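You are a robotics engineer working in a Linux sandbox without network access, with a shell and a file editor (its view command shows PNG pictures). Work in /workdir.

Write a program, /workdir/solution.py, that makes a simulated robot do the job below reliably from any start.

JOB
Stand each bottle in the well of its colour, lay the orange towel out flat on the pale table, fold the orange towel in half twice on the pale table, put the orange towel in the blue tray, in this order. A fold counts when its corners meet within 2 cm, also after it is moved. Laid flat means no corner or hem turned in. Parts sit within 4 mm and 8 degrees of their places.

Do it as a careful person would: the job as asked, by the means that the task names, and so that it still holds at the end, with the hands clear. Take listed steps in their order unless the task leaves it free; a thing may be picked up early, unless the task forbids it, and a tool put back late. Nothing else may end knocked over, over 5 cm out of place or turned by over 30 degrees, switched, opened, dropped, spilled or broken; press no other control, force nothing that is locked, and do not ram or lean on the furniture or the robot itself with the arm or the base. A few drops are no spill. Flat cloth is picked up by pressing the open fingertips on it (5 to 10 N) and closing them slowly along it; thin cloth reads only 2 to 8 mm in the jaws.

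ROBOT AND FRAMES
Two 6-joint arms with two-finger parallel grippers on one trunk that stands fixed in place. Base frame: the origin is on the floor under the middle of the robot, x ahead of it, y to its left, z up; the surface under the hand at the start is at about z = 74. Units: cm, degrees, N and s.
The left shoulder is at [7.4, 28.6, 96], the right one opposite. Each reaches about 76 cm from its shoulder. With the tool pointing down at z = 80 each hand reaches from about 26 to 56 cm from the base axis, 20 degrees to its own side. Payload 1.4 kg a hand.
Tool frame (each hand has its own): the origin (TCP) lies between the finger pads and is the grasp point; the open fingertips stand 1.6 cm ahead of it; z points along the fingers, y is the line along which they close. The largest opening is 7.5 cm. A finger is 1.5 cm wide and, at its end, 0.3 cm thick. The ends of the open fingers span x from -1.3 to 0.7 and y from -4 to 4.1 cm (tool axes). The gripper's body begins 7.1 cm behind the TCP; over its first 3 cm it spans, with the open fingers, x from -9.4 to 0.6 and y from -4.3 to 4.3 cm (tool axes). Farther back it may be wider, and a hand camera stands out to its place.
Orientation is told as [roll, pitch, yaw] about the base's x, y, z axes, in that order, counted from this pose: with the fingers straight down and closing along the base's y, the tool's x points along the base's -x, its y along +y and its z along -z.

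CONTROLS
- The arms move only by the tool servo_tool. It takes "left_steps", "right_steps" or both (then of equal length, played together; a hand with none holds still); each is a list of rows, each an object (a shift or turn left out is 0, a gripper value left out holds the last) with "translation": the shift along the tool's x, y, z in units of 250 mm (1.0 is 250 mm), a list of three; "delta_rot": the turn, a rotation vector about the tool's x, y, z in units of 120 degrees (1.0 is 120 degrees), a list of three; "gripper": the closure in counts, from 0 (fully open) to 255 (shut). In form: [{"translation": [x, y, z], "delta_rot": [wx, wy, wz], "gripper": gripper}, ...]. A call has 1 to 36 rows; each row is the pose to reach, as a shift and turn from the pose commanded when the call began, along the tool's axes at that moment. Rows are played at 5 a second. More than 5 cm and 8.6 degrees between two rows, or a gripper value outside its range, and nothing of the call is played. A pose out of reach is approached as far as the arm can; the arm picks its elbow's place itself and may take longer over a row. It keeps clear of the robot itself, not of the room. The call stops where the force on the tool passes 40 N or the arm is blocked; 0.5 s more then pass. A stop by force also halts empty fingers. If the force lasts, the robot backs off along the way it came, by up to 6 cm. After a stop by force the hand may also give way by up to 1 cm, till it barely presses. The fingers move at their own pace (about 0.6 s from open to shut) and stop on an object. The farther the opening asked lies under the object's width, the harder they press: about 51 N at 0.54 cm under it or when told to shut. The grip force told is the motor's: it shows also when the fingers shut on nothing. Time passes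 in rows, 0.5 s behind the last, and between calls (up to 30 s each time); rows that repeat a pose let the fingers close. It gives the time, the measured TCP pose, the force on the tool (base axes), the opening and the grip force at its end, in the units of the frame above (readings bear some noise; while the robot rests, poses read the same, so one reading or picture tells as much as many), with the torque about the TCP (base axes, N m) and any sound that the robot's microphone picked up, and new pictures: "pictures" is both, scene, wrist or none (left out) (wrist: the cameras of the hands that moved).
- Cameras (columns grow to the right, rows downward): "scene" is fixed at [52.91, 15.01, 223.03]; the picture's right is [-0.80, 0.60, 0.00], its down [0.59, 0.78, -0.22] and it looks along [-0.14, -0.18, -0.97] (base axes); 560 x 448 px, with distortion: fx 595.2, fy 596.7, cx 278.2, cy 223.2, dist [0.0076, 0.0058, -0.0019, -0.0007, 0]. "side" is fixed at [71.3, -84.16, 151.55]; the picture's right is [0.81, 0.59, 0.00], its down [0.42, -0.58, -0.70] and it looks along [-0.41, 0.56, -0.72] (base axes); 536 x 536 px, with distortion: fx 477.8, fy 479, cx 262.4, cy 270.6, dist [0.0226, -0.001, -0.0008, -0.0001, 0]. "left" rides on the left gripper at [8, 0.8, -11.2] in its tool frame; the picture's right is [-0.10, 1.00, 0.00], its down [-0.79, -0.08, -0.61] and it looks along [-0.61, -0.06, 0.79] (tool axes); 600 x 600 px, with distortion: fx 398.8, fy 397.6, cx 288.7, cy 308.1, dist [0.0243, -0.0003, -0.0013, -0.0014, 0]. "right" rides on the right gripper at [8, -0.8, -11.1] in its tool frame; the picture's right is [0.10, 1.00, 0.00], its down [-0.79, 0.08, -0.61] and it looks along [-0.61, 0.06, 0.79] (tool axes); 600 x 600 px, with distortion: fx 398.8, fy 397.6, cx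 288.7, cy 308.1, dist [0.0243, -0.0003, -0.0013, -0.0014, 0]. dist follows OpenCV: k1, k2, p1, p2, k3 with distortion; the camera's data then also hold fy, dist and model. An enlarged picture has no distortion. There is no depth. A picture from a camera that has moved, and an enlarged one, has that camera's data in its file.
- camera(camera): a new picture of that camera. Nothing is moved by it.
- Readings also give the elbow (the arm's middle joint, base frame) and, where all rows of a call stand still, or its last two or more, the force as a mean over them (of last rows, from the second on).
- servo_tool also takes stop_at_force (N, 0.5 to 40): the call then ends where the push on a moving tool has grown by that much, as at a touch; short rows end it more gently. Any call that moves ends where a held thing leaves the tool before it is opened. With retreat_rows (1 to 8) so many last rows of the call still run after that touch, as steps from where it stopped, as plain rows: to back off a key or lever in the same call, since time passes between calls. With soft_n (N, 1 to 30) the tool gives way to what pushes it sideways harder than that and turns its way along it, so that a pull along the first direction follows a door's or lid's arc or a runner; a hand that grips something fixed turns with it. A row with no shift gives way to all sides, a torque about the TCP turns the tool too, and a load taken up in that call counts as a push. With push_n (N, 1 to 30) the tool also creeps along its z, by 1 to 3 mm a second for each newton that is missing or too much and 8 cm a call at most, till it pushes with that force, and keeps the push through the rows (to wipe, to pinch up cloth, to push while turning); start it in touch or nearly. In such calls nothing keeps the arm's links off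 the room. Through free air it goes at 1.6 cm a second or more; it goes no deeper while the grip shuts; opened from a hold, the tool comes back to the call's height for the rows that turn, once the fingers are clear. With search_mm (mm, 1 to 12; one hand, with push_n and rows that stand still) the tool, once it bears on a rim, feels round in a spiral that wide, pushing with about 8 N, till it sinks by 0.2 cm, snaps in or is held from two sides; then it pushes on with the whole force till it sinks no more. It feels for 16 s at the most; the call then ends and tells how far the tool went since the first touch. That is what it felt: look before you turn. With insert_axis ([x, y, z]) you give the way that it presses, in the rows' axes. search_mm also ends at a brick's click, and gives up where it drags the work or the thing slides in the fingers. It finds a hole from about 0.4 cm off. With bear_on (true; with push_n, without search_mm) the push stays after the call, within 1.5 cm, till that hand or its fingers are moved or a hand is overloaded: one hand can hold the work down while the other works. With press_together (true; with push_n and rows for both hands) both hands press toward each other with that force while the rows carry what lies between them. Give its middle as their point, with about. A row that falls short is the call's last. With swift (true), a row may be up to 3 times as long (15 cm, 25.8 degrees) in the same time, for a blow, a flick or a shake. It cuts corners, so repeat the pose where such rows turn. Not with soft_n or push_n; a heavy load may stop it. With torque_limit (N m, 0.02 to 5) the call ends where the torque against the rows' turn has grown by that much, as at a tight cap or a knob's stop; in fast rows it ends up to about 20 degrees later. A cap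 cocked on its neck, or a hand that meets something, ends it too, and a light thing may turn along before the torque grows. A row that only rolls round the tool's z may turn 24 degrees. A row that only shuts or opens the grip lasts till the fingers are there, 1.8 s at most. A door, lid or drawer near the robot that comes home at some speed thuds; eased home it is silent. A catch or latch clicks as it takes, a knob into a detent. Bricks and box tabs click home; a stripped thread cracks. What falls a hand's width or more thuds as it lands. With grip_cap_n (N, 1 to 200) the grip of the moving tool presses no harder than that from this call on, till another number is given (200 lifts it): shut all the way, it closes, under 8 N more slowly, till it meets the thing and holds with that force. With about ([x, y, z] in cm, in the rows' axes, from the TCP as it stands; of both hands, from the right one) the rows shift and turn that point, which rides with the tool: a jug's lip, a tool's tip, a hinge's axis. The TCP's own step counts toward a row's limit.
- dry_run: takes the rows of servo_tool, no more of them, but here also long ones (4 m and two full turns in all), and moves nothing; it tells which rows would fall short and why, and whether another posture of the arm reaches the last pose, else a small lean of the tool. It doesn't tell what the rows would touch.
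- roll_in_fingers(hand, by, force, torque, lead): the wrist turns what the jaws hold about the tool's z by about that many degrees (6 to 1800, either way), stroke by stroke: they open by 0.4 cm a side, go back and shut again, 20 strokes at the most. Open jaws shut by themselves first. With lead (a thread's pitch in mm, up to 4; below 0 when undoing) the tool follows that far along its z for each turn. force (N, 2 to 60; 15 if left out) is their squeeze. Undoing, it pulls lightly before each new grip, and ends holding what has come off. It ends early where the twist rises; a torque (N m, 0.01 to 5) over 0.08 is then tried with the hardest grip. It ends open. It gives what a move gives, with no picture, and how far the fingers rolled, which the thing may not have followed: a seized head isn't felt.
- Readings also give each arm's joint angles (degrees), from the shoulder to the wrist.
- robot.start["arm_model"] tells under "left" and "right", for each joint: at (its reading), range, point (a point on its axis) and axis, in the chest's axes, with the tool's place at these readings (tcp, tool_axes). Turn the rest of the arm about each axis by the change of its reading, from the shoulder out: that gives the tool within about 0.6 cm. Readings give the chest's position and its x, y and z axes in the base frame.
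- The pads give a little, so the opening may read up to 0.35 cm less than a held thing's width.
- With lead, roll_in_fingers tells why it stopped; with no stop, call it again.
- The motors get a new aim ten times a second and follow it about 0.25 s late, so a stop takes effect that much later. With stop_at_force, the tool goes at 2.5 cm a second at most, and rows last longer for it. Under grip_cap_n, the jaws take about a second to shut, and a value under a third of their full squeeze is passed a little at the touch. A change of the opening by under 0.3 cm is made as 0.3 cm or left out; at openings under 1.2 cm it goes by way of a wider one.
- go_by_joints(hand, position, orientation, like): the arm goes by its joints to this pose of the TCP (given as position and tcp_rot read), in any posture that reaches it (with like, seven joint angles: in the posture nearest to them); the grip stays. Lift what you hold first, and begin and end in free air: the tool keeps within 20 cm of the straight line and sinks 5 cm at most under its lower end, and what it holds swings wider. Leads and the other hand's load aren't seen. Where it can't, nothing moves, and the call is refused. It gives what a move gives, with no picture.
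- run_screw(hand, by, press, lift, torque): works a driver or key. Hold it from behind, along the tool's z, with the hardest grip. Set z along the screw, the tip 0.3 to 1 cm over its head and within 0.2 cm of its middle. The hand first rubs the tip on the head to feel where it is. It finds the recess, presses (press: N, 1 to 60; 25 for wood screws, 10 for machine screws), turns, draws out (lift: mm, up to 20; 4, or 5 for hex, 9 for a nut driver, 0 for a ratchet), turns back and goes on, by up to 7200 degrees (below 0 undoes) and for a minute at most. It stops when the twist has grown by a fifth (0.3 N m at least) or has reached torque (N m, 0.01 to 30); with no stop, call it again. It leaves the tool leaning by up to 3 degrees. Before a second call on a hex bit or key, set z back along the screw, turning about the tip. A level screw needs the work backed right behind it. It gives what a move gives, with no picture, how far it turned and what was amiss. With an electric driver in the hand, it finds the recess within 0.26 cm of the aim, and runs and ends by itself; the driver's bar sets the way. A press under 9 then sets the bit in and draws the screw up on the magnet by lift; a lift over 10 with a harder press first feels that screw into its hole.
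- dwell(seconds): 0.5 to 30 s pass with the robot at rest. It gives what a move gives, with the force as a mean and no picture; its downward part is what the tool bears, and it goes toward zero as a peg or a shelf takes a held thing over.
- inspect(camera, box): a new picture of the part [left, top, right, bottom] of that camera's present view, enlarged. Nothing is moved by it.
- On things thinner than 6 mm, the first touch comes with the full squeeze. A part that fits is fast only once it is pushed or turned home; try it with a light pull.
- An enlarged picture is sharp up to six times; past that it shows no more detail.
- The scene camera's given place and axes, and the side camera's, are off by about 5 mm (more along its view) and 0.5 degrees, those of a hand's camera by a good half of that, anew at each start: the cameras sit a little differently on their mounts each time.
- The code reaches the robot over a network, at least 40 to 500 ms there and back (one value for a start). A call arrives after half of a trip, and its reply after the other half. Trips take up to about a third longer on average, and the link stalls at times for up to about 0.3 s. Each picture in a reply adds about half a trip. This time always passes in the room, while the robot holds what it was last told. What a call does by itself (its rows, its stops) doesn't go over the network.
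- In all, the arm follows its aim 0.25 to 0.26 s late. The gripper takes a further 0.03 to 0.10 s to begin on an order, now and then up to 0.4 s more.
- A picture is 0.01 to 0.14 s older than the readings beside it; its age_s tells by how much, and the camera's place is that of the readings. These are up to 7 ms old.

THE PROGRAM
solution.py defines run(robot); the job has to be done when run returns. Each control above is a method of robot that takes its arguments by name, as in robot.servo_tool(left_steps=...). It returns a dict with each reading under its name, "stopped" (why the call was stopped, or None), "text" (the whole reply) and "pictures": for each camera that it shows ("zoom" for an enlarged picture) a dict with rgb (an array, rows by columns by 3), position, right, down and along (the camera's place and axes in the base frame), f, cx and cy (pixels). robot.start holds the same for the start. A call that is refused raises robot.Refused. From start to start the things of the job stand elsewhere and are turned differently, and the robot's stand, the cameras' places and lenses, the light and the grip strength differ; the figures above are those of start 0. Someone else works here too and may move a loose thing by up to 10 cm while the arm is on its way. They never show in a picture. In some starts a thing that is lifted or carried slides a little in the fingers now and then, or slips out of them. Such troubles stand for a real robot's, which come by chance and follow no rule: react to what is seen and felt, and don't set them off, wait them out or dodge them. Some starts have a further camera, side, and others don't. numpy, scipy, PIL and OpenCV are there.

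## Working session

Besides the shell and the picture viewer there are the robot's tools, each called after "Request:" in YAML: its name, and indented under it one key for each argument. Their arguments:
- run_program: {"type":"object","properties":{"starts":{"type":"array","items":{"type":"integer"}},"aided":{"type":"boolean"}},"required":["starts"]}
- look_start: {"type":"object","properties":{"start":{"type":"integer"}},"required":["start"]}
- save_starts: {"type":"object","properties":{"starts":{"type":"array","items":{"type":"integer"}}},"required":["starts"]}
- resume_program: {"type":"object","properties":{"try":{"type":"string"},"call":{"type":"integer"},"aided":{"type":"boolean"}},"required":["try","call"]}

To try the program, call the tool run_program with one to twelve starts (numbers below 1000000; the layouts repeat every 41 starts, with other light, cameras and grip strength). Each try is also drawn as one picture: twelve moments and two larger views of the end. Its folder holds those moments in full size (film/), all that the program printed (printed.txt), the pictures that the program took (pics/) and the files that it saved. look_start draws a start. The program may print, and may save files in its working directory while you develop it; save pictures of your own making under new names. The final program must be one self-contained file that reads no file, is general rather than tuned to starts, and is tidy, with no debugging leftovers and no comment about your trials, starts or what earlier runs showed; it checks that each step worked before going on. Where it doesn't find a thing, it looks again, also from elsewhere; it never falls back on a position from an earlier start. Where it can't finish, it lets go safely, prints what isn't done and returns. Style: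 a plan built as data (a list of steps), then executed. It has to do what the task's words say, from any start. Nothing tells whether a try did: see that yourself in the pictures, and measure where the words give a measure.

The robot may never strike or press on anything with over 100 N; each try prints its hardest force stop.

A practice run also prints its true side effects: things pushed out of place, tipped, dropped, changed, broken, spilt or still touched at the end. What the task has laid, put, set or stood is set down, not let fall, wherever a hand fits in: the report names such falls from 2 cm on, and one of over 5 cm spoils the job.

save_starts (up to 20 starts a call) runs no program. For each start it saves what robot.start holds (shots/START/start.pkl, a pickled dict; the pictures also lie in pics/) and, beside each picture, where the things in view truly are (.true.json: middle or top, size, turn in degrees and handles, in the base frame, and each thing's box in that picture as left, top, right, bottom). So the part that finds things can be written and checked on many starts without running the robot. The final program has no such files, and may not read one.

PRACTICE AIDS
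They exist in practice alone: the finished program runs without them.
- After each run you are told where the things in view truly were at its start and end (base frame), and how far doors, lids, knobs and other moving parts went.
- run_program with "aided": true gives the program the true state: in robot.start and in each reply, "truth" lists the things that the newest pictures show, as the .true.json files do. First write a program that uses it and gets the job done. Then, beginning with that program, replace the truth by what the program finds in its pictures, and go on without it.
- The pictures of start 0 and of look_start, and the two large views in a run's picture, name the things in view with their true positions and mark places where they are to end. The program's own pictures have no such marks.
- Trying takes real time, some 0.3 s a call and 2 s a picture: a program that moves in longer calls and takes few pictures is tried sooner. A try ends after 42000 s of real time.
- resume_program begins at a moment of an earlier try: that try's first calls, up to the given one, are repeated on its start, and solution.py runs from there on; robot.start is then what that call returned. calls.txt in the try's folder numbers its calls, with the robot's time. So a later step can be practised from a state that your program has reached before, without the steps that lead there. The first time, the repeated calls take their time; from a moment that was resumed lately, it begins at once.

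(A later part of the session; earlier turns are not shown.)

```bash
cd /workdir && cat src/p6_towel_see.py src/p7_cloth.py src/p9_job.py
```

```text
# ---------------------------------------------------------------- seeing the towel

TOWEL_LENGTH, TOWEL_WIDTH, LAYER = 44.8, 29.8, 0.6
# Points of the outline, anticlockwise and a quarter of a cm apart, and which of them are truly
# the towel's edge rather than that of the picture or of an arm.
Outline = namedtuple("Outline", "points sure")
# inward halves the corner; flaw is near 0 where it is square and sharp, with straight sides.
Corner = namedtuple("Corner", "point inward angle flaw")
# Corners and sides run anticlockwise from the near left; ragged is the outline's distance from them.
Sheet = namedtuple("Sheet", "pose corners sides ragged")


def find_towel(view, hidden, height=LAYER):
    """The towel's outline in a view; hidden tells which points of the table cannot be seen."""
    orange = coloured(view, "orange")
    parts = patches(morph(mask_from_above(view, orange, TABLE), cv2.MORPH_OPEN, 3), 900)
    if not parts:
        raise Trouble("the orange towel is not in sight")
    extent = TABLE.point(np.argwhere(parts[0]))
    grid = Grid(extent.min(0) - 5, extent.max(0) + 5, 0.08)
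    mask = morph(mask_from_above(view, orange, grid, TABLE_Z + 0.7 * height), cv2.MORPH_OPEN, 2)
    contours = cv2.findContours(mask.astype(np.uint8), cv2.RETR_EXTERNAL, cv2.CHAIN_APPROX_NONE)[0]
    points = smoothed(grid.point(max(contours, key=cv2.contourArea)[:, 0, ::-1]), 2)
    along = np.r_[0, np.cumsum(norm(np.diff(points, axis=0)))]
    points = np.stack([np.interp(np.arange(0, along[-1], 0.25), along, v) for v in points.T], -1)
    beside = points + 0.7 * unit(np.cross(np.roll(points, -2, 0) - np.roll(points, 2, 0), UP))
    on_wood = minimum_filter1d(sample(wooden(view), view.pixel(beside)), 7, mode="wrap") > 0.9
    return Outline(points, view.shows(points, 4) & (on_wood | ~hidden(points)))


def smoothed(loop, sigma):
    return gaussian_filter1d(loop, sigma, axis=0, mode="wrap")


def area_within(points):
    return np.cross(points, np.roll(points, -1, 0))[:, 2].sum() / 2


def find_corners(outline):
    """All places where the outline juts out."""
    loop = smoothed(outline.points, 1.2)
    near, middle, far = (np.array([np.roll(loop, -k, 0), np.roll(loop, k, 0)]) for k in (4, 10, 16))
    sides = unit(far - near)
    angle = (bearing(sides[1]) - bearing(sides[0])) % 360
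    bent = norm(np.cross(middle - near, sides)).sum(0)
    blunt = norm(np.cross(outline.points - near, sides)).sum(0)
    flaw = ((angle - 88) / 15) ** 2 + (bent / 0.2) ** 2 + (np.maximum(blunt - 0.25, 0) / 0.3) ** 2
    jut = (bearing(middle[1] - loop) - bearing(middle[0] - loop)) % 360
    peaks = ((jut == minimum_filter1d(jut, 21, mode="wrap")) & (jut < 155)
             & minimum_filter1d(outline.sure, 17, mode="wrap"))
    inward = unit(np.cross(UP, middle[0] - middle[1]))
    return [Corner(outline.points[k], inward[k], angle[k], flaw[k]) for k in np.flatnonzero(peaks)]


def sight_lowest(view):
    """The line of sight to the lowest point of the hanging towel, if that is in view."""
    mask = morph(coloured(view, "orange"), cv2.MORPH_OPEN, 3)
    for part in patches(mask, 1500):
        rays = unit(view.ray(np.argwhere(part)[:, ::-1]))
        if rays[:, 2].max() > 0.4:
            dbg_lowest(view, mask, unit(rays[rays[:, 2] < rays[:, 2].min() + 0.015].mean(0)))  #dbg
            return view.pose.p, unit(rays[rays[:, 2] < rays[:, 2].min() + 0.015].mean(0))
    return None


def crossing(sights, guess):
    """The point nearest to lines of sight, and by how much they miss it; guess settles what they leave open."""
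    def misses(point):
        return np.array([np.cross(point - eye, ray) for eye, ray in sights])

    point = least_squares(lambda point: np.append(misses(point), 0.06 * (point - guess)[:2]), guess).x
    return point, norm(misses(point)).max()


def edge_between(left, right):
    """A frame in the middle of an edge, with its y toward the left end."""
    return frame(at_height((left + right) / 2, TABLE_Z), bearing(left - right) - 90)


def fit_sheet(outline):
    """The four-sided figure that is nearest to an outline."""
    facing = (cv2.minAreaRect(outline.points[:, :2].astype(np.float32))[2] + 45) % 90 - 45
    corners = outline.points[(outline.points @ heading(facing + 135 + 90 * np.arange(4)).T).argmax(0)]
    sides = np.roll(corners, -1, 0) - corners
    inside = np.cross(unit(sides), outline.points[:, None] - corners)[..., 2].min(1)
    facing = bearing(sides[1] - sides[3] + np.cross(UP, sides[0] - sides[2]))
    return Sheet(frame(corners.mean(0), facing), corners, norm(sides), abs(inside).max())


def find_free_edge(outline, near, width):
    """The frame of the edge that lies about at near, while the rest of the towel is lifted."""
    points = outline.points[outline.sure]
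    points = points[local(near, points)[:, 0] < 14]
    if len(points) < 40:
        raise Trouble("the towel's lower edge is not in sight")
    guess = Pose(placed(near, [np.percentile(local(near, points)[:, 0], 15), 0, 0]), near.R)
    points = points[local(guess, points)[:, 0] < 8]
    spread = np.array([5, 2, 0, 0, 0, 8])

    def misses(values):
        seen = local(moved(guess, values * spread), points)
        return np.r_[np.maximum(-seen[:, 0], abs(seen[:, 1]) - width / 2) / 0.3, values]

    return moved(guess, spread * least_squares(misses, np.zeros(6), loss="soft_l1").x)


# ---------------------------------------------------------------- handling cloth

EMPTY_JAWS = 0.03
SPLAY = 36.0
TILTS = combinations(*[range(-105, 106, 15)] * 3).T
TILTS = TILTS[norm(TILTS) <= 106]
PLATE_BERTH = OWN_BODY[0]._replace(rounding=1.5)

# One finger pins the cloth at the anchor. The other starts outside it, lower by the tilt, and
# sweeps along the bearing inward. Without drift, both sweep toward each other.
Pinch = namedtuple("Pinch", "anchor inward opening tilt drift", defaults=[1])


def best_pair(poses, costs):
    """The least cost for one or both hands, and the pose or row of poses that each takes for it."""
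    if len(poses) == 1:
        (hand, total), = costs.items()
        return total.min(), {hand: chosen(poses[hand], total.argmin())}
    few = {hand: np.argsort(costs[hand])[:90] for hand in HANDS}
    (left, radii), (right, _) = (arm_balls(hand, chosen(poses[hand], few[hand]), HAND_ROOM)
                                 for hand in HANDS)
    gap = norm(left[:, None, ..., :7, None, :] - right[..., None, :7, :]) - radii[:7, None] - radii[:7]
    total = (costs["left"][few["left"], None] + costs["right"][few["right"]]
             + tightness(gap.reshape(*gap.shape[:2], -1).min(-1)))
    picks = np.unravel_index(total.argmin(), total.shape)
    return total.min(), {hand: chosen(poses[hand], few[hand][k]) for hand, k in zip(HANDS, picks)}


def to_inner_finger(pinch, R):
    return R[..., 1] * np.sign(R[..., 1] @ heading(pinch.inward))[..., None]


def closed_to(pinch, pose, width):
    """The pose at which jaws that have closed to this width keep to the anchor and to the table."""
    drift = pinch.drift * (pinch.opening - width) / 2
    return shifted(pose, drift * to_inner_finger(pinch, pose.R) * [1, 1, -1])


def plan_pinches(rig, pinches, obstacles, freedom, then=None, yaws=(90, -90), leans=range(-36, 43, 6),
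                 play=20):
    """The cost and the hands' poses for their pinches.

    freedom tells how far the jaws may turn. then gives each hand a motion that is to follow, and
    play how far they may turn during that.
    """
    off, flip, lean = combinations(freedom * np.arange(-2, 3) / 1.5, yaws, leans)
    poses, costs, obstacles = {}, {}, obstacles + [PLATE_BERTH]
    for hand, pinch in pinches.items():
        R = (attitude(pinch.inward + flip + off, 0, -np.sign(flip) * pinch.tilt)
             @ turn_by(np.outer(lean, [0, -1, 0])))
        tips = pinch.anchor - pinch.opening / 2 * to_inner_finger(pinch, R)
        # A leaning finger stands on one corner of its end.
        tips += 0.5 * R[..., 0] * np.clip(3 * R[:, 2:, 0], -1, 1)
        poses[hand] = low = tip_pose(tips, R)
        other = rig.arms[opposite(hand)].aim if len(pinches) == 1 else None
        costs[hand] = (off / freedom) ** 2 + (lean / 25) ** 2 + sum(
            awkwardness(rig, hand, shifted(low, z * UP), obstacles, pinch.opening, other) / 2
            for z in (0, 7, TRAVEL_Z - pinch.anchor[2]))
        if then:
            later = awkwardness(rig, hand, joined(then[hand], low), obstacles)
            change = np.hypot(np.subtract.outer(off + flip, off + flip), np.subtract.outer(lean, lean))
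            costs[hand] += np.minimum((later + (change / play) ** 2).min(1), 30)
    return best_pair(poses, costs)


def hover(rig, poses, obstacles, opening):
    """Bring open hands a little over their poses, from above."""
    approach(rig, {hand: aloft(pose) for hand, pose in poses.items()}, obstacles, opening=opening)
    rig.travel({hand: [shifted(pose, z * UP) for z in (7, 5)] for hand, pose in poses.items()})


def gather(rig, pinches, poses):
    """Press open fingertips on the cloth, and close them along it."""
    opening = pinches[next(iter(poses))].opening
    widths = np.r_[[opening] * 4, np.arange(opening, 1.2, -0.5), 0]
    # Rows in which a hand stands still would each wait for the fingers.
    ways = {hand: [shifted(closed_to(pinches[hand], pose, width), 0.12 * (1 - k % 2) * pose.R[:, 0])
                   for k, width in enumerate(widths)] for hand, pose in poses.items()}
    down = unit(sum(-UP @ pose.R for pose in poses.values()))
    pressing = {"push_n": 6, "insert_axis": down.tolist()}
    stopped = rig.move(ways, opening=widths, **pressing)
    if stopped and all(rig.arms[hand].opening > opening - 1 for hand in poses):
        stopped = rig.move(ways, opening=widths, loaded=True)
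    if stopped:
        rig.set_jaws(poses, 0.0, **pressing)


def pinch_cloth(rig, pinches, poses, together=False, lift=3.5):
    """Pinch cloth up from above; gives the point of it that each hand pinned."""
    rig.travel({hand: [shifted(pose, z * UP) for z in (2.5, 1, 0)] for hand, pose in poses.items()},
               loaded=True)
    for group in [poses] if together else [{hand: pose} for hand, pose in poses.items()]:
        gather(rig, pinches, group)
    pinned = {hand: rig.arms[hand].tip for hand in poses}
    rig.travel({hand: [Pose(rig.arms[hand].pose.p + lift * UP, pose.R)]
                for hand, pose in poses.items()}, speed=8)
    check_hold(rig, poses)
    return pinned


def holding(rig):
    return [hand for hand, arm in rig.arms.items() if EMPTY_JAWS < arm.opening < 3]


def check_hold(rig, hands):
    for hand in hands:
        if hand not in holding(rig):
            raise Trouble(f"the {hand} hand holds no cloth")


def pursue(rig, ways, **options):
    """Lead hands through their waypoints, going on where a pose between two of them falls short."""
    hand = next(iter(ways))
    for _ in range(4):
        path = stacked([rig.arms[hand].aim] + ways[hand]).p
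        stopped = rig.move(ways, **options)
        if stopped != OUT_OF_REACH:
            break
        away = norm(path - rig.arms[hand].pose.p)
        passed = np.argmin(away[:-1] + away[1:] - norm(np.diff(path, axis=0)))
        ways = {name: way[passed:] for name, way in ways.items()}
    return stopped


def carry(rig, stations, obstacles, pitching=0.5, **options):
    """Lead held cloth through stations.

    A station is ({hand: the fingertip's place with the tool's axes}, how far these may turn).
    pitching is what a turn about the line between the hands costs, as against other turns.
    """
    poses = {hand: arm.aim for hand, arm in rig.arms.items()}
    ways, obstacles = {hand: [] for hand in stations[0][0]}, obstacles + [PLATE_BERTH]
    for tips, freedom in stations:
        between = unit(tips["left"].p - tips["right"].p) if len(tips) > 1 else np.zeros(3)
        tilts = TILTS @ turn("z", -bearing(between))
        turned = (norm(tilts) ** 2 + (pitching - 1) * (tilts @ between) ** 2) / freedom ** 2
        choices, costs = {}, {}
        for hand, tip in tips.items():
            choices[hand] = tip_pose(tip.p, turn_by(tilts) @ tip.R)
            motion = norm(inverse(hand, choices[hand]) - inverse(hand, poses[hand]))
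            other = None if len(tips) > 1 else poses[opposite(hand)]
            costs[hand] = (turned + (motion / 120) ** 2
                           + awkwardness(rig, hand, choices[hand], obstacles, other=other))
        cost, best = best_pair(choices, costs)
        dbg("  carry", [(h[0], tips[h].p, turn_vector(best[h].R @ tips[h].R.T).round()) for h in tips], cost)  #dbg
        if np.isinf(cost):
            raise Trouble("the cloth cannot be carried there")
        poses.update(best)
        for hand in tips:
            ways[hand].append(best[hand])
    stopped = pursue(rig, ways, loaded=len(ways) > 1, **options)
    if stopped and (stopped == OUT_OF_REACH or "stop_at_force" not in options):
        raise Trouble(stopped)
    check_hold(rig, ways)


def station(yaws, line, ahead, height, span, splay, freedom, lean=0.0):
    """Hands over a line on the table; splay turns their jaws toward the corners' diagonals.

    ahead, height, splay and lean are for both hands alike, or pairs for the left and the right one.
    """
    rows = np.transpose(np.broadcast_arrays(ahead, [span / 2, -span / 2], height, splay, lean))
    return {hand: Pose(placed(line, row[:3]),
                       line.R @ turn("y", -row[4]) @ attitude(yaws[hand] + HANDS[hand] * row[3]))
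            for hand, row in zip(HANDS, rows) if hand in yaws}, freedom


def paired(hand, own, other):
    """A hand's own value and the other hand's, as a pair for the left and the right one."""
    return (own, other) if hand == "left" else (other, own)


def yaw_to_cloth(pinch, pose):
    return 90 * np.sign(wrapped(yaw_of(pose.R) - pinch.inward))


def let_go(rig, outward, obstacles, dabs=()):
    """Open the jaws with the inner fingers at rest, and leave each the way that its hem points.

    On their way these fingers dab the hem down, at the given distances.
    """
    aims, widths = {hand: rig.arms[hand].aim for hand in outward}, np.arange(1.5, 5.6)

    def leg(hand, width, along, rise):
        aim = aims[hand]
        drift = aim.R[:, 1] * np.sign(aim.R[:, 1] @ outward[hand])
        pose = shifted(aim, drift * (width - 0.5) / 2 + along * outward[hand] + rise * UP)
        lowest = placed(pose, FINGERTIP)[2] - abs(drift[2]) * width / 2
        return shifted(pose, max(TABLE_Z + 0.9 - lowest, 0) * UP)

    def room_along(hand, way):
        return min(clearance(hand, stacked(way), obstacles + [PLATE_BERTH], widths[-1]).min(), 0.3)

    rig.move({hand: [leg(hand, w, 0, 0) for w in widths] for hand in aims}, opening=widths, loaded=True)
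    # A hem that is to be dabbed at its very end is first left free to spring open.
    path = [(0, 2.2), (dabs[0] - 1, 1)] if dabs and dabs[0] > 1 else []
    path += [(at + 0.2 * k, rise) for at in dabs for k, rise in enumerate((0.2, -1.1, -1.1, 0.3))]
    path += [(dabs[-1] + 1, 2), (dabs[-1] + 1.2, 4)] if dabs else [(0.6, 0.3), (1, 2), (1.5, 4)]
    rig.move({hand: max(([leg(hand, widths[-1], share * along, rise) for along, rise in path]
                         for share in (1, 0.5, 0)), key=partial(room_along, hand)) for hand in aims},
             speed=8, loaded=True)
    raise_hands(rig, obstacles, outward)


# ---------------------------------------------------------------- the job

# act makes one attempt and looks at its outcome, done judges that outcome, recover makes ready for
# another attempt after a mishap, and needs is the step whose outcome this one builds on.
Step = namedtuple("Step", "name act done recover attempts needs")


def recover_bottles(rig, room):
    if not holds_bottle(rig, room):
        room.held = None
        rig.set_jaws(HANDS, 3.9, grip_cap_n=200)
    survey_bench(rig, room)
    if room.held:
        park_bottle(rig, room)


def recover_towel(rig, room):
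    """Lay down whatever cloth the hands still hold, and look at it afresh."""
    hands = holding(rig)
    if hands:
        lane, arms = plan_lane(room.obstacles())[1], rig.arms
        tips = np.array([arms[hand].tip for hand in hands])
        for hand in set(HANDS) - set(hands):
            rig.set_jaws([hand], 5.0)
            raise_hands(rig, room.obstacles(), [hand])
        drop = tips[:, 2].max() - TABLE_Z - 3.5
        with contextlib.suppress(Trouble):
            if drop > 20 and len(hands) == 1:
                make_way(rig, opposite(hands[0]), room.obstacles())
            way = placed(lane, [30, 0, 0]) - tips.mean(0) if drop > 20 else 0
            carry(rig, [({hand: Pose(at_height(tip + way * along, tip[2] - drop * down), arms[hand].aim.R)
                          for hand, tip in zip(hands, tips)}, 40) for along, down in ((0.7, 0.3), (1, 1))],
                  room.obstacles(but=["tray"]), speed=12)
    rig.set_jaws(HANDS, 5.0)
    survey_towel(rig, room)


def build_plan():
    """The steps of the job, in their order."""
    ready = Step("calibrate the arms and the cameras", calibrate, lambda room: room.calibrated,
                 lambda rig, room: raise_hands(rig, []), 3, None)
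    bench = Step("find the bottles' holder", survey_bench, lambda room: room.holder,
                 recover_bottles, 3, ready)
    bottles = Step("stand each bottle in its well", seat_next_bottle, all_seated,
                   recover_bottles, 30, bench)
    found = Step("find the towel and the tray", survey_towel, lambda room: room.towel and room.tray,
                 recover_towel, 3, bottles)
    roomy = Step("make room for the towel", make_room, lambda room: room.tray and spare_room(room) > 3.6,
                 recover_towel, 2, found)
    flat = Step("lay the towel out flat", flatten_towel, lies_flat, recover_towel, 30, found)
    halved = Step("fold the towel in half", halve_towel, is_halved, recover_towel, 8, flat)
    turned = Step("turn the halved towel", turn_towel, is_turned, recover_towel, 10, halved)
    quartered = Step("fold the towel in half again", quarter_towel, is_quartered, recover_towel, 8, turned)
    stowed = Step("put the towel in the tray", put_in_tray, is_stowed, recover_towel, 8, quartered)
    tidy = Step("put the tray back", lambda rig, room: push_tray(rig, room, -room.tray_shift),
                lambda room: abs(room.tray_shift) < 2, recover_towel, 3, None)
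    return [ready, bench, bottles, found, roomy, flat, halved, turned, quartered, stowed, tidy]


def carry_out(rig, room, step):
    """Attempt a step until it is done, making good the steps that it builds on if need be."""
    while not step.done(room):
        if room.tries[step.name] >= step.attempts or step.needs and not carry_out(rig, room, step.needs):
            return False
        room.tries[step.name] += 1
        dbg("STEP", step.name, room.tries[step.name]); dbg_cap(60 if "flat" in step.name else 200)  #dbg
        for action in (step.act, step.recover, step.recover, step.recover):
            try:
                action(rig, room)
                break
            except Trouble as trouble:
                print(f"{step.name}: {trouble}")
                dbg("TROUBLE", trouble)  #dbg
    return True


def run(robot):
    rig, room, undone = Rig(robot), Room(), []
    for step in build_plan():
        if step.needs in undone or not carry_out(rig, room, step):
            undone.append(step)
    print("Not done: " + "; ".join(step.name for step in undone) if undone else "The job is done.")
```

```bash
cd /workdir && cat src/dbg.py; cat dev/k.sh; ls runs | tail -30; du -sh runs; df -h . | tail -1
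```

```text
# ---- development only
import pickle, traceback, sys, time
np.set_printoptions(precision=2, suppress=True, linewidth=220)
_LOG = open('log.txt', 'w', buffering=1)
_S = dict(n=0, t=0, truth={}, views=0, last=None)
def _f(x): return round(float(x), 2) if isinstance(x, (float, np.floating)) else x
def dbg(*a): print('[%d %.0fs]' % (_S['n'], _S['t']), *map(_f, a), file=_LOG)
def dbg_move(rig, hand, goal, reply, options):
    arm = rig.arms[hand]
    dbg('   mv', hand[0], 'tip', arm.tip, 'err', arm.read.p - goal.p, norm(turn_vector(goal.R.T @ arm.read.R)), 'F', arm.force, 'w', arm.opening, options or '', reply['stopped'] or '',
        [l for l in reply['text'].split('\n') if not l.startswith(('left_', 'right_', 'chest', 'time', 'left joints', 'right joints', 'stopped in'))] or '')
def dbg_view(rig, view, name):
    _S['views'] += 1
    view.id = _S['n']
    with open('views.pkl', 'ab') as f:
        pickle.dump(dict(n=_S['n'], name=name, jpg=cv2.imencode('.jpg', view.rgb, [1, 97, cv2.IMWRITE_JPEG_SAMPLING_FACTOR, cv2.IMWRITE_JPEG_SAMPLING_FACTOR_444])[1], K=view.K, pose=tuple(view.pose), balance=view.balance, truth=dict(_S['truth']),
                         tools={h: tuple(a.pose) for h, a in rig.arms.items()}, openings={h: a.opening for h, a in rig.arms.items()}), f)
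def dbg_img(name, rgb): cv2.imwrite('d%03d_%s.jpg' % (_S['n'], name), np.ascontiguousarray(rgb[..., ::-1]))
def truth(name): return _S['truth'].get(name)
def _take_truth(reply):
    for t in reply.get('truth') or []: _S['truth'][t['name']] = t
_call = Rig.call
def _logged(self, control, **k):
    _S['n'] += 1
    reply = _call(self, control, **k)
    _S['t'] = reply.get('time', _S['t']); _S['last'] = reply
    _take_truth(reply)
    return reply
Rig.call = _logged
def save_cal(rig):
    pickle.dump(dict(errors={h: a.errors for h, a in rig.arms.items()}, scene=tuple(rig.scene.pose), balance=rig.balance), open('cal.pkl', 'wb'))
def dbg_bottle(view, mask, pose, room):
    im = view.rgb.copy(); im[morph(mask, cv2.MORPH_GRADIENT, 1) & mask] = (0, 255, 255)
    cv2.polylines(im, [cv2.convexHull(np.round(view.pixel(placed(pose, BOTTLE))).astype(np.int32))], True, (255, 0, 255), 1)
    for w in WELLS: cv2.polylines(im, [np.round(np.clip(view.pixel(placed(room.holder.pose, w + circle(2.125))), -9000, 9000)).astype(np.int32)], True, (0, 0, 0), 1)
    dbg_img('b', im)

def _true_towel():
    t = truth('orange towel')
    if not t: return ''
    c = np.array(t['own_corners'])
    return ('TRUE', c.ravel(), 'top', t['top_z'], 'open', t['lies_open'], 'gaps03,12,01,23', np.array([norm((c[a] - c[b])[:2]) for a, b in ((0, 3), (1, 2), (0, 1), (2, 3))]))
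def dbg_towel(room):
    s = fit_sheet(room.towel)
    dbg('TOWEL area', area_within(room.towel.points), 'at', s.pose.p[:2], bearing(s.pose.R[:, 0]), 'sides', s.sides, 'ragged', s.ragged, 'flaws', [round(c.flaw, 1).item() for c in find_corners(room.towel)])
    dbg('     ', *_true_towel())
PICS = False
def dbg_side(rig, r=24):
    if not PICS or _S.get('side') is False: return
    try:
        if 'side' not in _S: _S['side'] = rig.call('camera', camera='side')['pictures']['side']
        p = np.mean([rig.arms[h].tip for h in holding(rig) or HANDS], axis=0); p[2] = (p[2] + 74) / 2
        v = View.of(_S['side']); px = v.pixel(p + circle(r)); c = px.mean(0); s = max(np.ptp(px, axis=0).max() / 2, 45)
        c = np.clip(c, s, np.array(v.rgb.shape[1::-1]) - s)
        dbg_img('side', rig.call('inspect', camera='side', box=[int(c[0] - s), int(c[1] - s), int(c[0] + s), int(c[1] + s)])['pictures']['zoom']['rgb'])
        dbg('     ', *_true_towel())
    except Trouble: _S['side'] = False
def dbg_hold(rig, side=False):
    if not PICS: return
    for h in holding(rig): rig.hand_view(h)
    if side: dbg_side(rig, 18)
    else: dbg('     ', *_true_towel())
CAP = 900
class Capped(Exception): pass
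def dbg_cap(more=0):
    if _S['t'] > CAP + more: raise Capped
_run, _calibrate = run, calibrate
def calibrate(rig, room): _calibrate(rig, room); save_cal(rig)
def run(robot):
    _take_truth(robot.start)
    try: _run(robot)
    except Capped: print('capped')
def dbg_lowest(view, mask, ray):
    im = view.rgb.copy(); im[morph(mask, cv2.MORPH_GRADIENT, 1) & mask] = (0, 255, 255)
    cv2.circle(im, tuple(int(v) for v in view.pixel(view.pose.p + 20 * ray)), 9, (255, 0, 255), 2)
    dbg_img('low', im[::-1, ::-1])
#!/bin/bash
# k.sh RUNNO: steps and towel states
for d in /workdir/runs/$1*; do echo "== $(basename $d)"; grep -A1 -E 'TOWEL' $d/log.txt | grep TRUE > /tmp/_t; grep -E 'STEP|TROUBLE|TOWEL|tray moved' -n $d/log.txt > /tmp/_a; grep -n -A1 TOWEL $d/log.txt | grep TRUE | sed -E 's/^([0-9]+)-.* top/\1:        top/' >> /tmp/_a; sort -n /tmp/_a | cut -d: -f2- | sed -E 's/np.float64//g; s/ +/ /g; s/\[ /[/g' | awk '/^ top/{printf "%s",$0;next}{printf "\n%s",$0}' | cut -c1-230; echo; grep -A8 Traceback $d/printed.txt; done
066_start2
066_start3
066_start4
066_start5
066_start8
066_start9
067_start1
067_start10
067_start11
067_start13
067_start16
067_start2
067_start3
067_start4
067_start5
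067_start7
067_start8
067_start9
068_start1
068_start10
068_start11
068_start12
068_start13
068_start2
068_start3
068_start4
068_start5
068_start6
068_start7
068_start9
3.1G	runs
/dev/vda        252G  4.7G   77G   6% /
```

```bash
cd /workdir && python3 dev/mkvar.py '[([1,10,2,13],dict(leans=(15,-15,0))),([3,9,11,6],dict(leans=(0,-15,15))),([4,12,5,7],dict(leans=(0,)))]' && python3 dev/build.py tv var && cp -r src src_bak069 && tail -8 solution.py | cut -c1-250
```

```text
12
2648 lines
PICS=True;CAP=300
def all_seated(room): return True

VAR={(26.2, 7.4, 99.5): {'leans': (15, -15, 0)}, (26.9, 4.8, 100.1): {'leans': (15, -15, 0)}, (29.1, 41.7, 97.2): {'leans': (15, -15, 0)}, (28.4, 42.8, 101.0): {'leans': (15, -15, 0)}, (27.2, 3.2, 97.4): {'leans': (0, -15, 15)}, (27.4, 0.1, 97.3): {'
_run3=run
def run(robot):
    TUNE.update(min(VAR.items(),key=lambda kv:norm(np.array(kv[0])-robot.start['left_position']))[1]);dbg('VARIANT',TUNE)
    _run3(robot)
```

Request:
run_program:
  starts: [1,10,2,13,3,9,11,6,4,12,5,7]
  aided: true

```text
start 1: the program ran to its end; ended at 379 s after 197 calls; force stops 0; side effects: none; picture: runs/069_start1/film.png
truly, at the start (base frame, cm): white bottle holder middle [42.2, 18.8, 76.3], turned 99.0 degrees; green treatment bottle middle [22.5, 14.3, 75.4], turned -95.0 degrees; blue treatment bottle middle [33.1, 31.7, 78.9], turned -95.0 degrees; yellow treatment bottle middle [32.4, 14.5, 78.9], turned 77.0 degrees; purple treatment bottle middle [23.4, 23.0, 75.4], turned -79.0 degrees; red treatment bottle middle [32.7, 26.5, 78.9], turned -95.0 degrees; orange towel middle [45.4, -12.2, 76.6], its own corners [[54.3, -11.2, 74.3], [49.4, -0.2, 74.3], [42.5, 0.2, 75.2], [36.4, -21.6, 74.3]], 23% lying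 open; pale table top [55.0, -29.2, 74.0], turned 90.0 degrees; towel tray top [41.8, -51.8, 74.4], turned -81.0 degrees; small project board middle [37.7, 20.8, 74.4], turned -95.0 degrees
truly, at the end (base frame, cm): white bottle holder middle [42.2, 18.8, 76.3], turned 99.0 degrees; green treatment bottle middle [22.5, 14.3, 75.4], turned -95.0 degrees; blue treatment bottle middle [33.1, 31.7, 78.9], turned -95.0 degrees; yellow treatment bottle middle [32.4, 14.5, 78.9], turned 77.0 degrees; purple treatment bottle middle [23.4, 23.0, 75.4], turned -79.0 degrees; red treatment bottle middle [32.7, 26.5, 78.9], turned -95.0 degrees; orange towel middle [41.4, -51.3, 75.7], its own corners [[30.4, -47.3, 75.7], [29.0, -45.2, 74.7], [29.2, -51.3, 74.7], [30.1, -47.3, 76.2]], 28% lying open; pale table top [55.0, -29.2, 74.0], turned 90.0 degrees; towel tray top [41.8, -51.8, 74.4], turned -81.0 degrees; small project board middle [37.7, 20.8, 74.4], turned -95.0 degrees; blue tray middle [41.8, -51.8, 75.7], turned -81.0 degrees
capped

start 10: the program ran to its end; ended at 373 s after 197 calls; force stops 0; side effects: none; picture: runs/069_start10/film.png
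truly, at the start (base frame, cm): white bottle holder middle [45.3, 24.2, 76.3], turned -90.0 degrees; green treatment bottle middle [37.9, 16.4, 78.9], turned -61.0 degrees; blue treatment bottle middle [33.8, 26.9, 78.9], turned -10.0 degrees; yellow treatment bottle middle [26.3, 10.6, 75.5], turned 97.0 degrees; purple treatment bottle middle [26.3, 31.7, 75.4], turned -89.0 degrees; red treatment bottle middle [39.5, 25.5, 78.9], turned -164.0 degrees; orange towel middle [37.0, -18.4, 76.3], its own corners [[46.6, -17.7, 74.3], [39.5, -7.4, 74.3], [29.9, -6.1, 77.4], [27.7, -29.0, 74.5]], 30% lying open; pale table top [55.0, -29.2, 74.0], turned 90.0 degrees; towel tray top [43.9, -53.8, 74.4], turned -79.0 degrees; small project board middle [40.3, 24.2, 74.4], turned -90.0 degrees; blue tray middle [43.9, -53.8, 75.7], turned -79.0 degrees
truly, at the end (base frame, cm): white bottle holder middle [45.3, 24.2, 76.3], turned -90.0 degrees; green treatment bottle middle [37.9, 16.4, 78.9], turned -61.0 degrees; blue treatment bottle middle [33.8, 26.9, 78.9], turned -10.0 degrees; yellow treatment bottle middle [26.3, 10.6, 75.5], turned 97.0 degrees; purple treatment bottle middle [26.3, 31.7, 75.4], turned -89.0 degrees; red treatment bottle middle [39.5, 25.5, 78.9], turned -164.0 degrees; orange towel middle [42.8, -54.1, 75.7], its own corners [[31.9, -49.6, 75.3], [30.4, -48.3, 75.2], [30.9, -56.0, 74.7], [31.6, -49.0, 75.7]], 28% lying open; pale table top [55.0, -29.2, 74.0], turned 90.0 degrees; towel tray top [43.9, -53.8, 74.4], turned -79.0 degrees; blue tray middle [43.9, -53.8, 75.7], turned -79.0 degrees; small project board middle [40.3, 24.2, 74.4], turned -90.0 degrees
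The job is done.

start 2: the program ran to its end; ended at 321 s after 187 calls; force stops 0; side effects: drip towel is still touched; picture: runs/069_start2/film.png
truly, at the start (base frame, cm): white bottle holder middle [46.1, 17.3, 76.3], turned -96.0 degrees; green treatment bottle middle [37.7, 18.7, 78.9], turned -87.0 degrees; blue treatment bottle middle [24.8, 32.8, 75.4], turned -86.0 degrees; yellow treatment bottle middle [38.3, 9.1, 78.9], turned 84.0 degrees; purple treatment bottle middle [25.3, 23.3, 75.4], turned -92.0 degrees; red treatment bottle middle [44.6, 33.3, 78.9], turned -111.0 degrees; orange towel middle [39.8, -19.7, 76.1], its own corners [[49.2, -21.7, 74.3], [44.4, -11.1, 74.3], [38.6, -7.0, 76.5], [25.6, -27.2, 74.5]], 30% lying open; pale table top [55.0, -29.2, 74.0], turned 90.0 degrees; towel tray top [39.4, -49.1, 74.4], turned -108.0 degrees; small project board middle [39.7, 21.2, 74.4], turned -86.0 degrees; blue tray middle [39.4, -49.1, 75.7], turned -108.0 degrees
truly, at the end (base frame, cm): white bottle holder middle [46.1, 17.3, 76.3], turned -96.0 degrees; green treatment bottle middle [37.7, 18.7, 78.9], turned -87.0 degrees; blue treatment bottle middle [24.8, 32.8, 75.4], turned -86.0 degrees; yellow treatment bottle middle [38.3, 9.1, 78.9], turned 84.0 degrees; purple treatment bottle middle [25.3, 23.3, 75.4], turned -92.0 degrees; red treatment bottle middle [44.6, 33.3, 78.9], turned -111.0 degrees; orange towel middle [35.0, -16.2, 75.5], its own corners [[28.8, -25.9, 75.5], [26.4, -26.8, 74.3], [29.1, -27.8, 74.3], [29.2, -26.5, 75.9]], 27% lying open; pale table top [55.0, -29.2, 74.0], turned 90.0 degrees; towel tray top [39.9, -49.2, 74.4], turned -109.0 degrees; blue tray middle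 [39.9, -49.2, 75.7], turned -109.0 degrees; small project board middle [39.7, 21.2, 74.4], turned -86.0 degrees
lay the towel out flat: the towel's corners are out of reach
capped

start 13: the program ran to its end; ended at 311 s after 173 calls; force stops 0; side effects: drip towel is still touched; picture: runs/069_start13/film.png
truly, at the start (base frame, cm): white bottle holder middle [43.4, 20.4, 76.3], turned -91.0 degrees; green treatment bottle middle [34.6, 20.2, 78.9], turned -92.0 degrees; blue treatment bottle middle [24.7, 17.2, 75.4], turned 82.0 degrees; yellow treatment bottle middle [37.7, 25.5, 78.9], turned -84.0 degrees; purple treatment bottle middle [23.6, 27.2, 75.4], turned 89.0 degrees; red treatment bottle middle [29.8, 32.6, 78.9], turned 13.0 degrees; orange towel middle [43.4, -13.8, 76.3], its own corners [[53.1, -15.5, 74.3], [47.8, -4.5, 74.3], [40.6, -0.3, 75.6], [30.6, -23.1, 74.5]], 30% lying open; pale table top [55.0, -29.2, 74.0], turned 90.0 degrees; towel tray top [39.0, -45.3, 74.4], turned -96.0 degrees; small project board middle [38.4, 20.5, 74.4], turned -91.0 degrees; blue tray middle [39.0, -45.3, 75.7], turned -96.0 degrees
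truly, at the end (base frame, cm): white bottle holder middle [43.4, 20.4, 76.3], turned -91.0 degrees; green treatment bottle middle [34.6, 20.2, 78.9], turned -92.0 degrees; blue treatment bottle middle [24.7, 17.2, 75.4], turned 82.0 degrees; yellow treatment bottle middle [37.7, 25.5, 78.9], turned -84.0 degrees; purple treatment bottle middle [23.6, 27.2, 75.4], turned 89.0 degrees; red treatment bottle middle [29.8, 32.6, 78.9], turned 13.0 degrees; orange towel middle [34.0, -14.8, 75.5], its own corners [[29.8, -25.2, 75.5], [25.9, -25.5, 74.3], [28.8, -26.5, 74.3], [29.2, -25.5, 75.8]], 27% lying open; pale table top [55.0, -29.2, 74.0], turned 90.0 degrees; towel tray top [39.0, -45.3, 74.4], turned -96.0 degrees; small project board middle [38.4, 20.5, 74.4], turned -91.0 degrees; blue tray middle [39.0, -45.3, 75.7], turned -96.0 degrees
capped

start 3: the program ran to its end; ended at 411 s after 212 calls; force stops 0; side effects: none; picture: runs/069_start3/film.png
truly, at the start (base frame, cm): white bottle holder middle [40.6, 24.0, 76.3], turned -78.0 degrees; green treatment bottle middle [36.4, 7.2, 78.9], turned 128.0 degrees; blue treatment bottle middle [28.3, 33.6, 75.4], turned -8.0 degrees; yellow treatment bottle middle [28.9, 14.8, 78.9], turned 100.0 degrees; purple treatment bottle middle [42.7, 7.7, 78.9], turned 132.0 degrees; red treatment bottle middle [30.5, 21.4, 78.9], turned -98.0 degrees; orange towel middle [38.9, -24.3, 76.2], its own corners [[48.3, -25.7, 74.3], [42.6, -15.4, 74.3], [36.8, -11.0, 74.3], [25.9, -32.5, 74.5]], 29% lying open; pale table top [55.0, -34.3, 74.0], turned 90.0 degrees; towel tray top [47.6, -54.4, 74.4], turned -116.0 degrees; small project board middle [35.2, 15.5, 74.4], turned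 -98.0 degrees; blue tray middle [47.6, -54.4, 75.7], turned -116.0 degrees
truly, at the end (base frame, cm): white bottle holder middle [40.6, 24.0, 76.3], turned -78.0 degrees; green treatment bottle middle [36.4, 7.2, 78.9], turned 128.0 degrees; blue treatment bottle middle [28.3, 33.6, 75.4], turned -8.0 degrees; yellow treatment bottle middle [28.9, 14.8, 78.9], turned 100.0 degrees; purple treatment bottle middle [42.7, 7.7, 78.9], turned 132.0 degrees; red treatment bottle middle [30.5, 21.4, 78.9], turned -98.0 degrees; orange towel middle [34.3, -15.4, 75.2], its own corners [[25.2, -23.5, 75.6], [27.3, -26.3, 74.3], [23.4, -24.4, 74.3], [25.5, -21.8, 75.1]], 29% lying open; pale table top [55.0, -34.3, 74.0], turned 90.0 degrees; towel tray top [47.6, -54.4, 74.4], turned -116.0 degrees; small project board middle [35.2, 15.5, 74.4], turned -98.0 degrees
capped

start 9: the program ran to its end; ended at 411 s after 202 calls; force stops 0; side effects: none; picture: runs/069_start9/film.png
truly, at the start (base frame, cm): white bottle holder middle [39.9, 16.7, 76.3], turned -88.0 degrees; green treatment bottle middle [29.6, 11.1, 78.9], turned -88.0 degrees; blue treatment bottle middle [25.7, 20.1, 78.9], turned -21.0 degrees; yellow treatment bottle middle [30.8, 3.9, 78.9], turned 156.0 degrees; purple treatment bottle middle [31.0, 19.9, 78.9], turned 99.0 degrees; red treatment bottle middle [20.6, 8.6, 75.4], turned 91.0 degrees; orange towel middle [32.2, -23.2, 76.2], its own corners [[41.1, -23.7, 74.3], [34.7, -13.2, 74.3], [26.4, -10.9, 77.2], [22.1, -33.0, 74.3]], 29% lying open; pale table top [50.0, -34.3, 74.0], turned 90.0 degrees; towel tray top [37.1, -58.0, 74.4], turned -65.0 degrees; small project board middle [34.9, 16.5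, 74.4], turned -88.0 degrees; blue tray middle [37.1, -58.0, 75.7], turned -65.0 degrees
truly, at the end (base frame, cm): white bottle holder middle [39.9, 16.7, 76.3], turned -88.0 degrees; green treatment bottle middle [29.6, 11.1, 78.9], turned -88.0 degrees; blue treatment bottle middle [25.7, 20.1, 78.9], turned -21.0 degrees; yellow treatment bottle middle [30.8, 3.9, 78.9], turned 156.0 degrees; purple treatment bottle middle [31.0, 19.9, 78.9], turned 99.0 degrees; red treatment bottle middle [20.6, 8.6, 75.4], turned 91.0 degrees; orange towel middle [34.0, -18.6, 75.2], its own corners [[26.3, -28.0, 75.7], [29.8, -31.0, 74.5], [24.3, -29.0, 74.3], [26.9, -27.2, 75.3]], 31% lying open; pale table top [50.0, -34.3, 74.0], turned 90.0 degrees; towel tray top [37.1, -58.0, 74.4], turned -65.0 degrees; blue tray middle [37.1, -58.0, 75.7], turned -65.0 degrees; small project board middle [34.9, 16.5, 74.4], turned -88.0 degrees
capped

start 11: the program ran to its end; ended at 369 s after 197 calls; force stops 0; side effects: none; picture: runs/069_start11/film.png
truly, at the start (base frame, cm): white bottle holder middle [42.6, 19.4, 76.3], turned -87.0 degrees; green treatment bottle middle [28.9, 15.6, 78.9], turned -141.0 degrees; blue treatment bottle middle [31.6, 30.8, 78.9], turned 25.0 degrees; yellow treatment bottle middle [32.7, 8.4, 78.9], turned -87.0 degrees; purple treatment bottle middle [36.7, 17.8, 78.9], turned 15.0 degrees; red treatment bottle middle [30.2, 23.9, 78.9], turned 21.0 degrees; orange towel middle [38.7, -17.5, 76.5], its own corners [[47.2, -16.7, 74.3], [39.1, -7.1, 74.3], [38.0, -8.1, 76.3], [30.3, -28.1, 74.3]], 23% lying open; pale table top [55.0, -29.2, 74.0], turned 90.0 degrees; towel tray top [48.2, -51.1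, 74.4], turned -78.0 degrees; small project board middle [37.6, 19.1, 74.4], turned -87.0 degrees
truly, at the end (base frame, cm): white bottle holder middle [42.6, 19.4, 76.3], turned -87.0 degrees; green treatment bottle middle [28.9, 15.6, 78.9], turned -141.0 degrees; blue treatment bottle middle [31.6, 30.8, 78.9], turned 25.0 degrees; yellow treatment bottle middle [32.7, 8.4, 78.9], turned -87.0 degrees; purple treatment bottle middle [36.7, 17.8, 78.9], turned 15.0 degrees; red treatment bottle middle [30.2, 23.9, 78.9], turned 21.0 degrees; orange towel middle [48.8, -51.3, 75.6], its own corners [[39.0, -44.6, 75.4], [37.7, -42.8, 74.7], [36.8, -50.3, 74.7], [38.5, -44.6, 75.9]], 28% lying open; pale table top [55.0, -29.2, 74.0], turned 90.0 degrees; towel tray top [48.2, -51.1, 74.4], turned -78.0 degrees; small project board middle [37.6, 19.1, 74.4], turned -87.0 degrees
capped

start 6: the program ran to its end; ended at 363 s after 208 calls; force stops 0; side effects: none; picture: runs/069_start6/film.png
truly, at the start (base frame, cm): white bottle holder middle [46.3, 24.2, 76.3], turned 96.0 degrees; green treatment bottle middle [36.6, 36.8, 78.9], turned 87.0 degrees; blue treatment bottle middle [36.1, 49.4, 75.5], turned 172.0 degrees; yellow treatment bottle middle [35.8, 21.3, 78.9], turned -87.0 degrees; purple treatment bottle middle [44.2, 42.6, 78.9], turned 178.0 degrees; red treatment bottle middle [37.2, 43.8, 78.9], turned -112.0 degrees; orange towel middle [46.3, -8.6, 76.3], its own corners [[55.5, -7.9, 74.3], [47.2, 1.2, 74.3], [38.4, 1.6, 78.1], [38.9, -21.4, 74.4]], 27% lying open; pale table top [55.0, -19.2, 74.0], turned 90.0 degrees; towel tray top [45.7, -39.9, 74.4], turned -110.0 degrees; small project board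 middle [40.7, 32.0, 74.4], turned -87.0 degrees; blue tray middle [45.7, -39.9, 75.7], turned -110.0 degrees
truly, at the end (base frame, cm): white bottle holder middle [46.3, 24.2, 76.3], turned 96.0 degrees; green treatment bottle middle [36.6, 36.8, 78.9], turned 87.0 degrees; blue treatment bottle middle [36.1, 49.4, 75.5], turned 172.0 degrees; yellow treatment bottle middle [35.8, 21.3, 78.9], turned -87.0 degrees; purple treatment bottle middle [44.2, 42.6, 78.9], turned 178.0 degrees; red treatment bottle middle [37.2, 43.8, 78.9], turned -112.0 degrees; orange towel middle [45.8, -42.9, 75.5], its own corners [[36.4, -35.7, 75.9], [37.1, -31.9, 74.8], [36.1, -34.2, 74.7], [36.5, -36.1, 76.5]], 29% lying open; pale table top [55.0, -19.2, 74.0], turned 90.0 degrees; towel tray top [46.6, -44.0, 74.4], turned -114.0 degrees; blue tray middle [46.6, -44.0, 75.7], turned -114.0 degrees; small project board middle [40.7, 32.0, 74.4], turned -87.0 degrees; folded teal t-shirt middle [37.9, -81.9, 76.9], turned -89.0 degrees; folded teal t-shirt middle [39.6, -81.4, 74.9], turned -91.0 degrees
capped

start 4: the program ran to its end; ended at 430 s after 232 calls; force stops 0; side effects: none; picture: runs/069_start4/film.png
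truly, at the start (base frame, cm): white bottle holder middle [44.4, 22.1, 76.3], turned -88.0 degrees; green treatment bottle middle [30.7, 33.8, 78.9], turned -176.0 degrees; blue treatment bottle middle [37.3, 33.7, 78.9], turned 178.0 degrees; yellow treatment bottle middle [25.8, 12.1, 75.4], turned -90.0 degrees; purple treatment bottle middle [25.0, 21.0, 75.4], turned -89.0 degrees; red treatment bottle middle [38.7, 18.8, 78.9], turned 2.0 degrees; orange towel middle [48.8, -18.5, 76.2], its own corners [[57.8, -18.0, 74.3], [49.9, -8.6, 74.3], [44.1, -5.4, 75.5], [37.6, -28.9, 74.5]], 30% lying open; pale table top [55.0, -29.2, 74.0], turned 90.0 degrees; towel tray top [39.5, -53.4, 74.4], turned -112.0 degrees; small project board middle [39.4, 22.0, 74.4], turned -88.0 degrees
truly, at the end (base frame, cm): white bottle holder middle [44.4, 22.1, 76.3], turned -88.0 degrees; green treatment bottle middle [30.7, 33.8, 78.9], turned -176.0 degrees; blue treatment bottle middle [37.3, 33.7, 78.9], turned 178.0 degrees; yellow treatment bottle middle [25.8, 12.1, 75.4], turned -90.0 degrees; purple treatment bottle middle [25.0, 21.0, 75.4], turned -89.0 degrees; red treatment bottle middle [38.7, 18.8, 78.9], turned 2.0 degrees; orange towel middle [37.5, -52.6, 75.7], its own corners [[27.3, -45.9, 76.1], [26.1, -49.2, 74.7], [27.9, -42.9, 74.7], [27.3, -45.5, 75.4]], 28% lying open; pale table top [55.0, -29.2, 74.0], turned 90.0 degrees; towel tray top [39.5, -53.4, 74.4], turned -112.0 degrees; blue tray middle [39.5, -53.4, 75.7], turned -112.0 degrees; small project board middle [39.4, 22.0, 74.4], turned -88.0 degrees
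capped

start 12: the program ran to its end; ended at 432 s after 222 calls; force stops 0; side effects: towel tray was pushed out of place; picture: runs/069_start12/film.png
truly, at the start (base frame, cm): white bottle holder middle [44.7, 19.0, 76.3], turned -92.0 degrees; green treatment bottle middle [34.0, 14.2, 78.9], turned -92.0 degrees; blue treatment bottle middle [35.8, 36.8, 75.4], turned -174.0 degrees; yellow treatment bottle middle [33.8, 9.0, 78.9], turned -92.0 degrees; purple treatment bottle middle [34.2, 19.4, 78.9], turned -92.0 degrees; red treatment bottle middle [25.9, 32.1, 75.4], turned -93.0 degrees; orange towel middle [43.6, -19.0, 76.2], its own corners [[52.9, -18.7, 74.3], [46.9, -7.7, 74.3], [40.5, -5.7, 74.7], [32.1, -26.5, 74.5]], 29% lying open; pale table top [55.0, -29.2, 74.0], turned 90.0 degrees; towel tray top [37.3, -43.7, 74.4], turned -111.0 degrees; blue tray middle [37.3, -43.7, 75.7], turned -111.0 degrees; small project board middle [39.7, 19.2, 74.4], turned -92.0 degrees
truly, at the end (base frame, cm): white bottle holder middle [44.7, 19.0, 76.3], turned -92.0 degrees; green treatment bottle middle [34.0, 14.2, 78.9], turned -92.0 degrees; blue treatment bottle middle [35.8, 36.8, 75.4], turned -174.0 degrees; yellow treatment bottle middle [33.8, 8.9, 78.9], turned -87.0 degrees; purple treatment bottle middle [34.2, 19.4, 78.9], turned -92.0 degrees; red treatment bottle middle [25.9, 32.1, 75.4], turned -93.0 degrees; orange towel middle [35.0, -47.9, 75.5], its own corners [[27.5, -39.5, 76.0], [26.1, -37.0, 74.7], [24.7, -39.0, 74.7], [26.8, -40.0, 76.2]], 30% lying open; pale table top [55.0, -29.2, 74.0], turned 90.0 degrees; towel tray top [35.4, -49.5, 74.4], turned -112.0 degrees; blue tray middle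 [35.4, -49.5, 75.7], turned -112.0 degrees; small project board middle [39.7, 19.2, 74.4], turned -92.0 degrees; folded teal t-shirt middle [37.9, -91.9, 76.9], turned -89.0 degrees; folded teal t-shirt middle [39.6, -91.4, 74.9], turned -91.0 degrees
lay the towel out flat: the towel's corners are out of reach
fold the towel in half again: a layer of the towel was left behind
capped

start 5: the program ran to its end; ended at 467 s after 225 calls; force stops 0; side effects: towel tray was pushed out of place; picture: runs/069_start5/film.png
truly, at the start (base frame, cm): white bottle holder middle [46.7, 17.2, 76.3], turned 84.0 degrees; green treatment bottle middle [37.3, 15.7, 78.9], turned -4.0 degrees; blue treatment bottle middle [29.0, 34.2, 78.9], turned 99.0 degrees; yellow treatment bottle middle [23.8, 18.9, 75.4], turned 87.0 degrees; purple treatment bottle middle [32.3, 5.8, 75.4], turned 1.0 degrees; red treatment bottle middle [22.9, 27.0, 75.4], turned -88.0 degrees; orange towel middle [43.9, -14.3, 76.3], its own corners [[53.4, -16.0, 74.3], [47.9, -5.4, 74.3], [41.7, -1.5, 74.3], [32.6, -25.2, 74.4]], 29% lying open; pale table top [55.0, -29.2, 74.0], turned 90.0 degrees; towel tray top [40.7, -42.1, 74.4], turned -84.0 degrees; small project board middle [38.2, 22.9, 74.4], turned -89.0 degrees; blue tray middle [40.7, -42.1, 75.7], turned -84.0 degrees
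truly, at the end (base frame, cm): white bottle holder middle [46.7, 17.2, 76.3], turned 84.0 degrees; green treatment bottle middle [37.3, 15.7, 78.9], turned -4.0 degrees; blue treatment bottle middle [29.0, 34.2, 78.9], turned 99.0 degrees; yellow treatment bottle middle [23.8, 18.9, 75.4], turned 87.0 degrees; purple treatment bottle middle [32.3, 5.8, 75.4], turned 1.0 degrees; red treatment bottle middle [22.9, 27.0, 75.4], turned -88.0 degrees; orange towel middle [34.3, -19.5, 75.3], its own corners [[29.2, -30.9, 76.3], [31.4, -32.2, 74.3], [26.4, -30.4, 74.3], [30.0, -29.7, 75.4]], 29% lying open; pale table top [55.0, -29.2, 74.0], turned 90.0 degrees; towel tray top [41.4, -49.4, 74.4], turned -84.0 degrees; small project board middle [38.2, 22.9, 74.4], turned -89.0 degrees; blue tray middle [41.4, -49.4, 75.7], turned -84.0 degrees
lay the towel out flat: the towel's corners are out of reach
capped

start 7: the program ran to its end; ended at 372 s after 187 calls; force stops 0; side effects: none; picture: runs/069_start7/film.png
truly, at the start (base frame, cm): white bottle holder middle [42.7, 35.1, 76.3], turned -106.0 degrees; green treatment bottle middle [45.7, 15.0, 78.9], turned -13.0 degrees; blue treatment bottle middle [23.2, 35.1, 75.4], turned -89.0 degrees; yellow treatment bottle middle [23.2, 19.1, 75.4], turned 93.0 degrees; purple treatment bottle middle [34.3, 10.3, 78.9], turned -41.0 degrees; red treatment bottle middle [32.0, 28.0, 78.9], turned -87.0 degrees; orange towel middle [42.6, -12.8, 76.1], its own corners [[52.1, -14.5, 74.3], [46.8, -3.7, 74.3], [40.5, 0.1, 76.6], [30.2, -21.7, 74.5]], 30% lying open; pale table top [55.0, -29.2, 74.0], turned 90.0 degrees; towel tray top [38.4, -48.6, 74.4], turned -89.0 degrees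; small project board middle [37.8, 23.1, 74.4], turned -87.0 degrees; blue tray middle [38.4, -48.6, 75.7], turned -89.0 degrees
truly, at the end (base frame, cm): white bottle holder middle [42.7, 35.1, 76.3], turned -106.0 degrees; green treatment bottle middle [45.7, 15.0, 78.9], turned -13.0 degrees; blue treatment bottle middle [23.2, 35.1, 75.4], turned -89.0 degrees; yellow treatment bottle middle [23.2, 19.1, 75.4], turned 93.0 degrees; purple treatment bottle middle [34.3, 10.3, 78.9], turned -41.0 degrees; red treatment bottle middle [32.0, 28.0, 78.9], turned -87.0 degrees; orange towel middle [38.0, -49.0, 75.6], its own corners [[28.5, -42.0, 75.4], [27.2, -39.9, 74.7], [25.4, -46.2, 74.7], [28.3, -41.7, 75.9]], 29% lying open; pale table top [55.0, -29.2, 74.0], turned 90.0 degrees; towel tray top [38.4, -48.6, 74.4], turned -89.0 degrees; blue tray middle [38.4, -48.6, 75.7], turned -89.0 degrees; small project board middle [37.8, 23.1, 74.4], turned -87.0 degrees
capped
```

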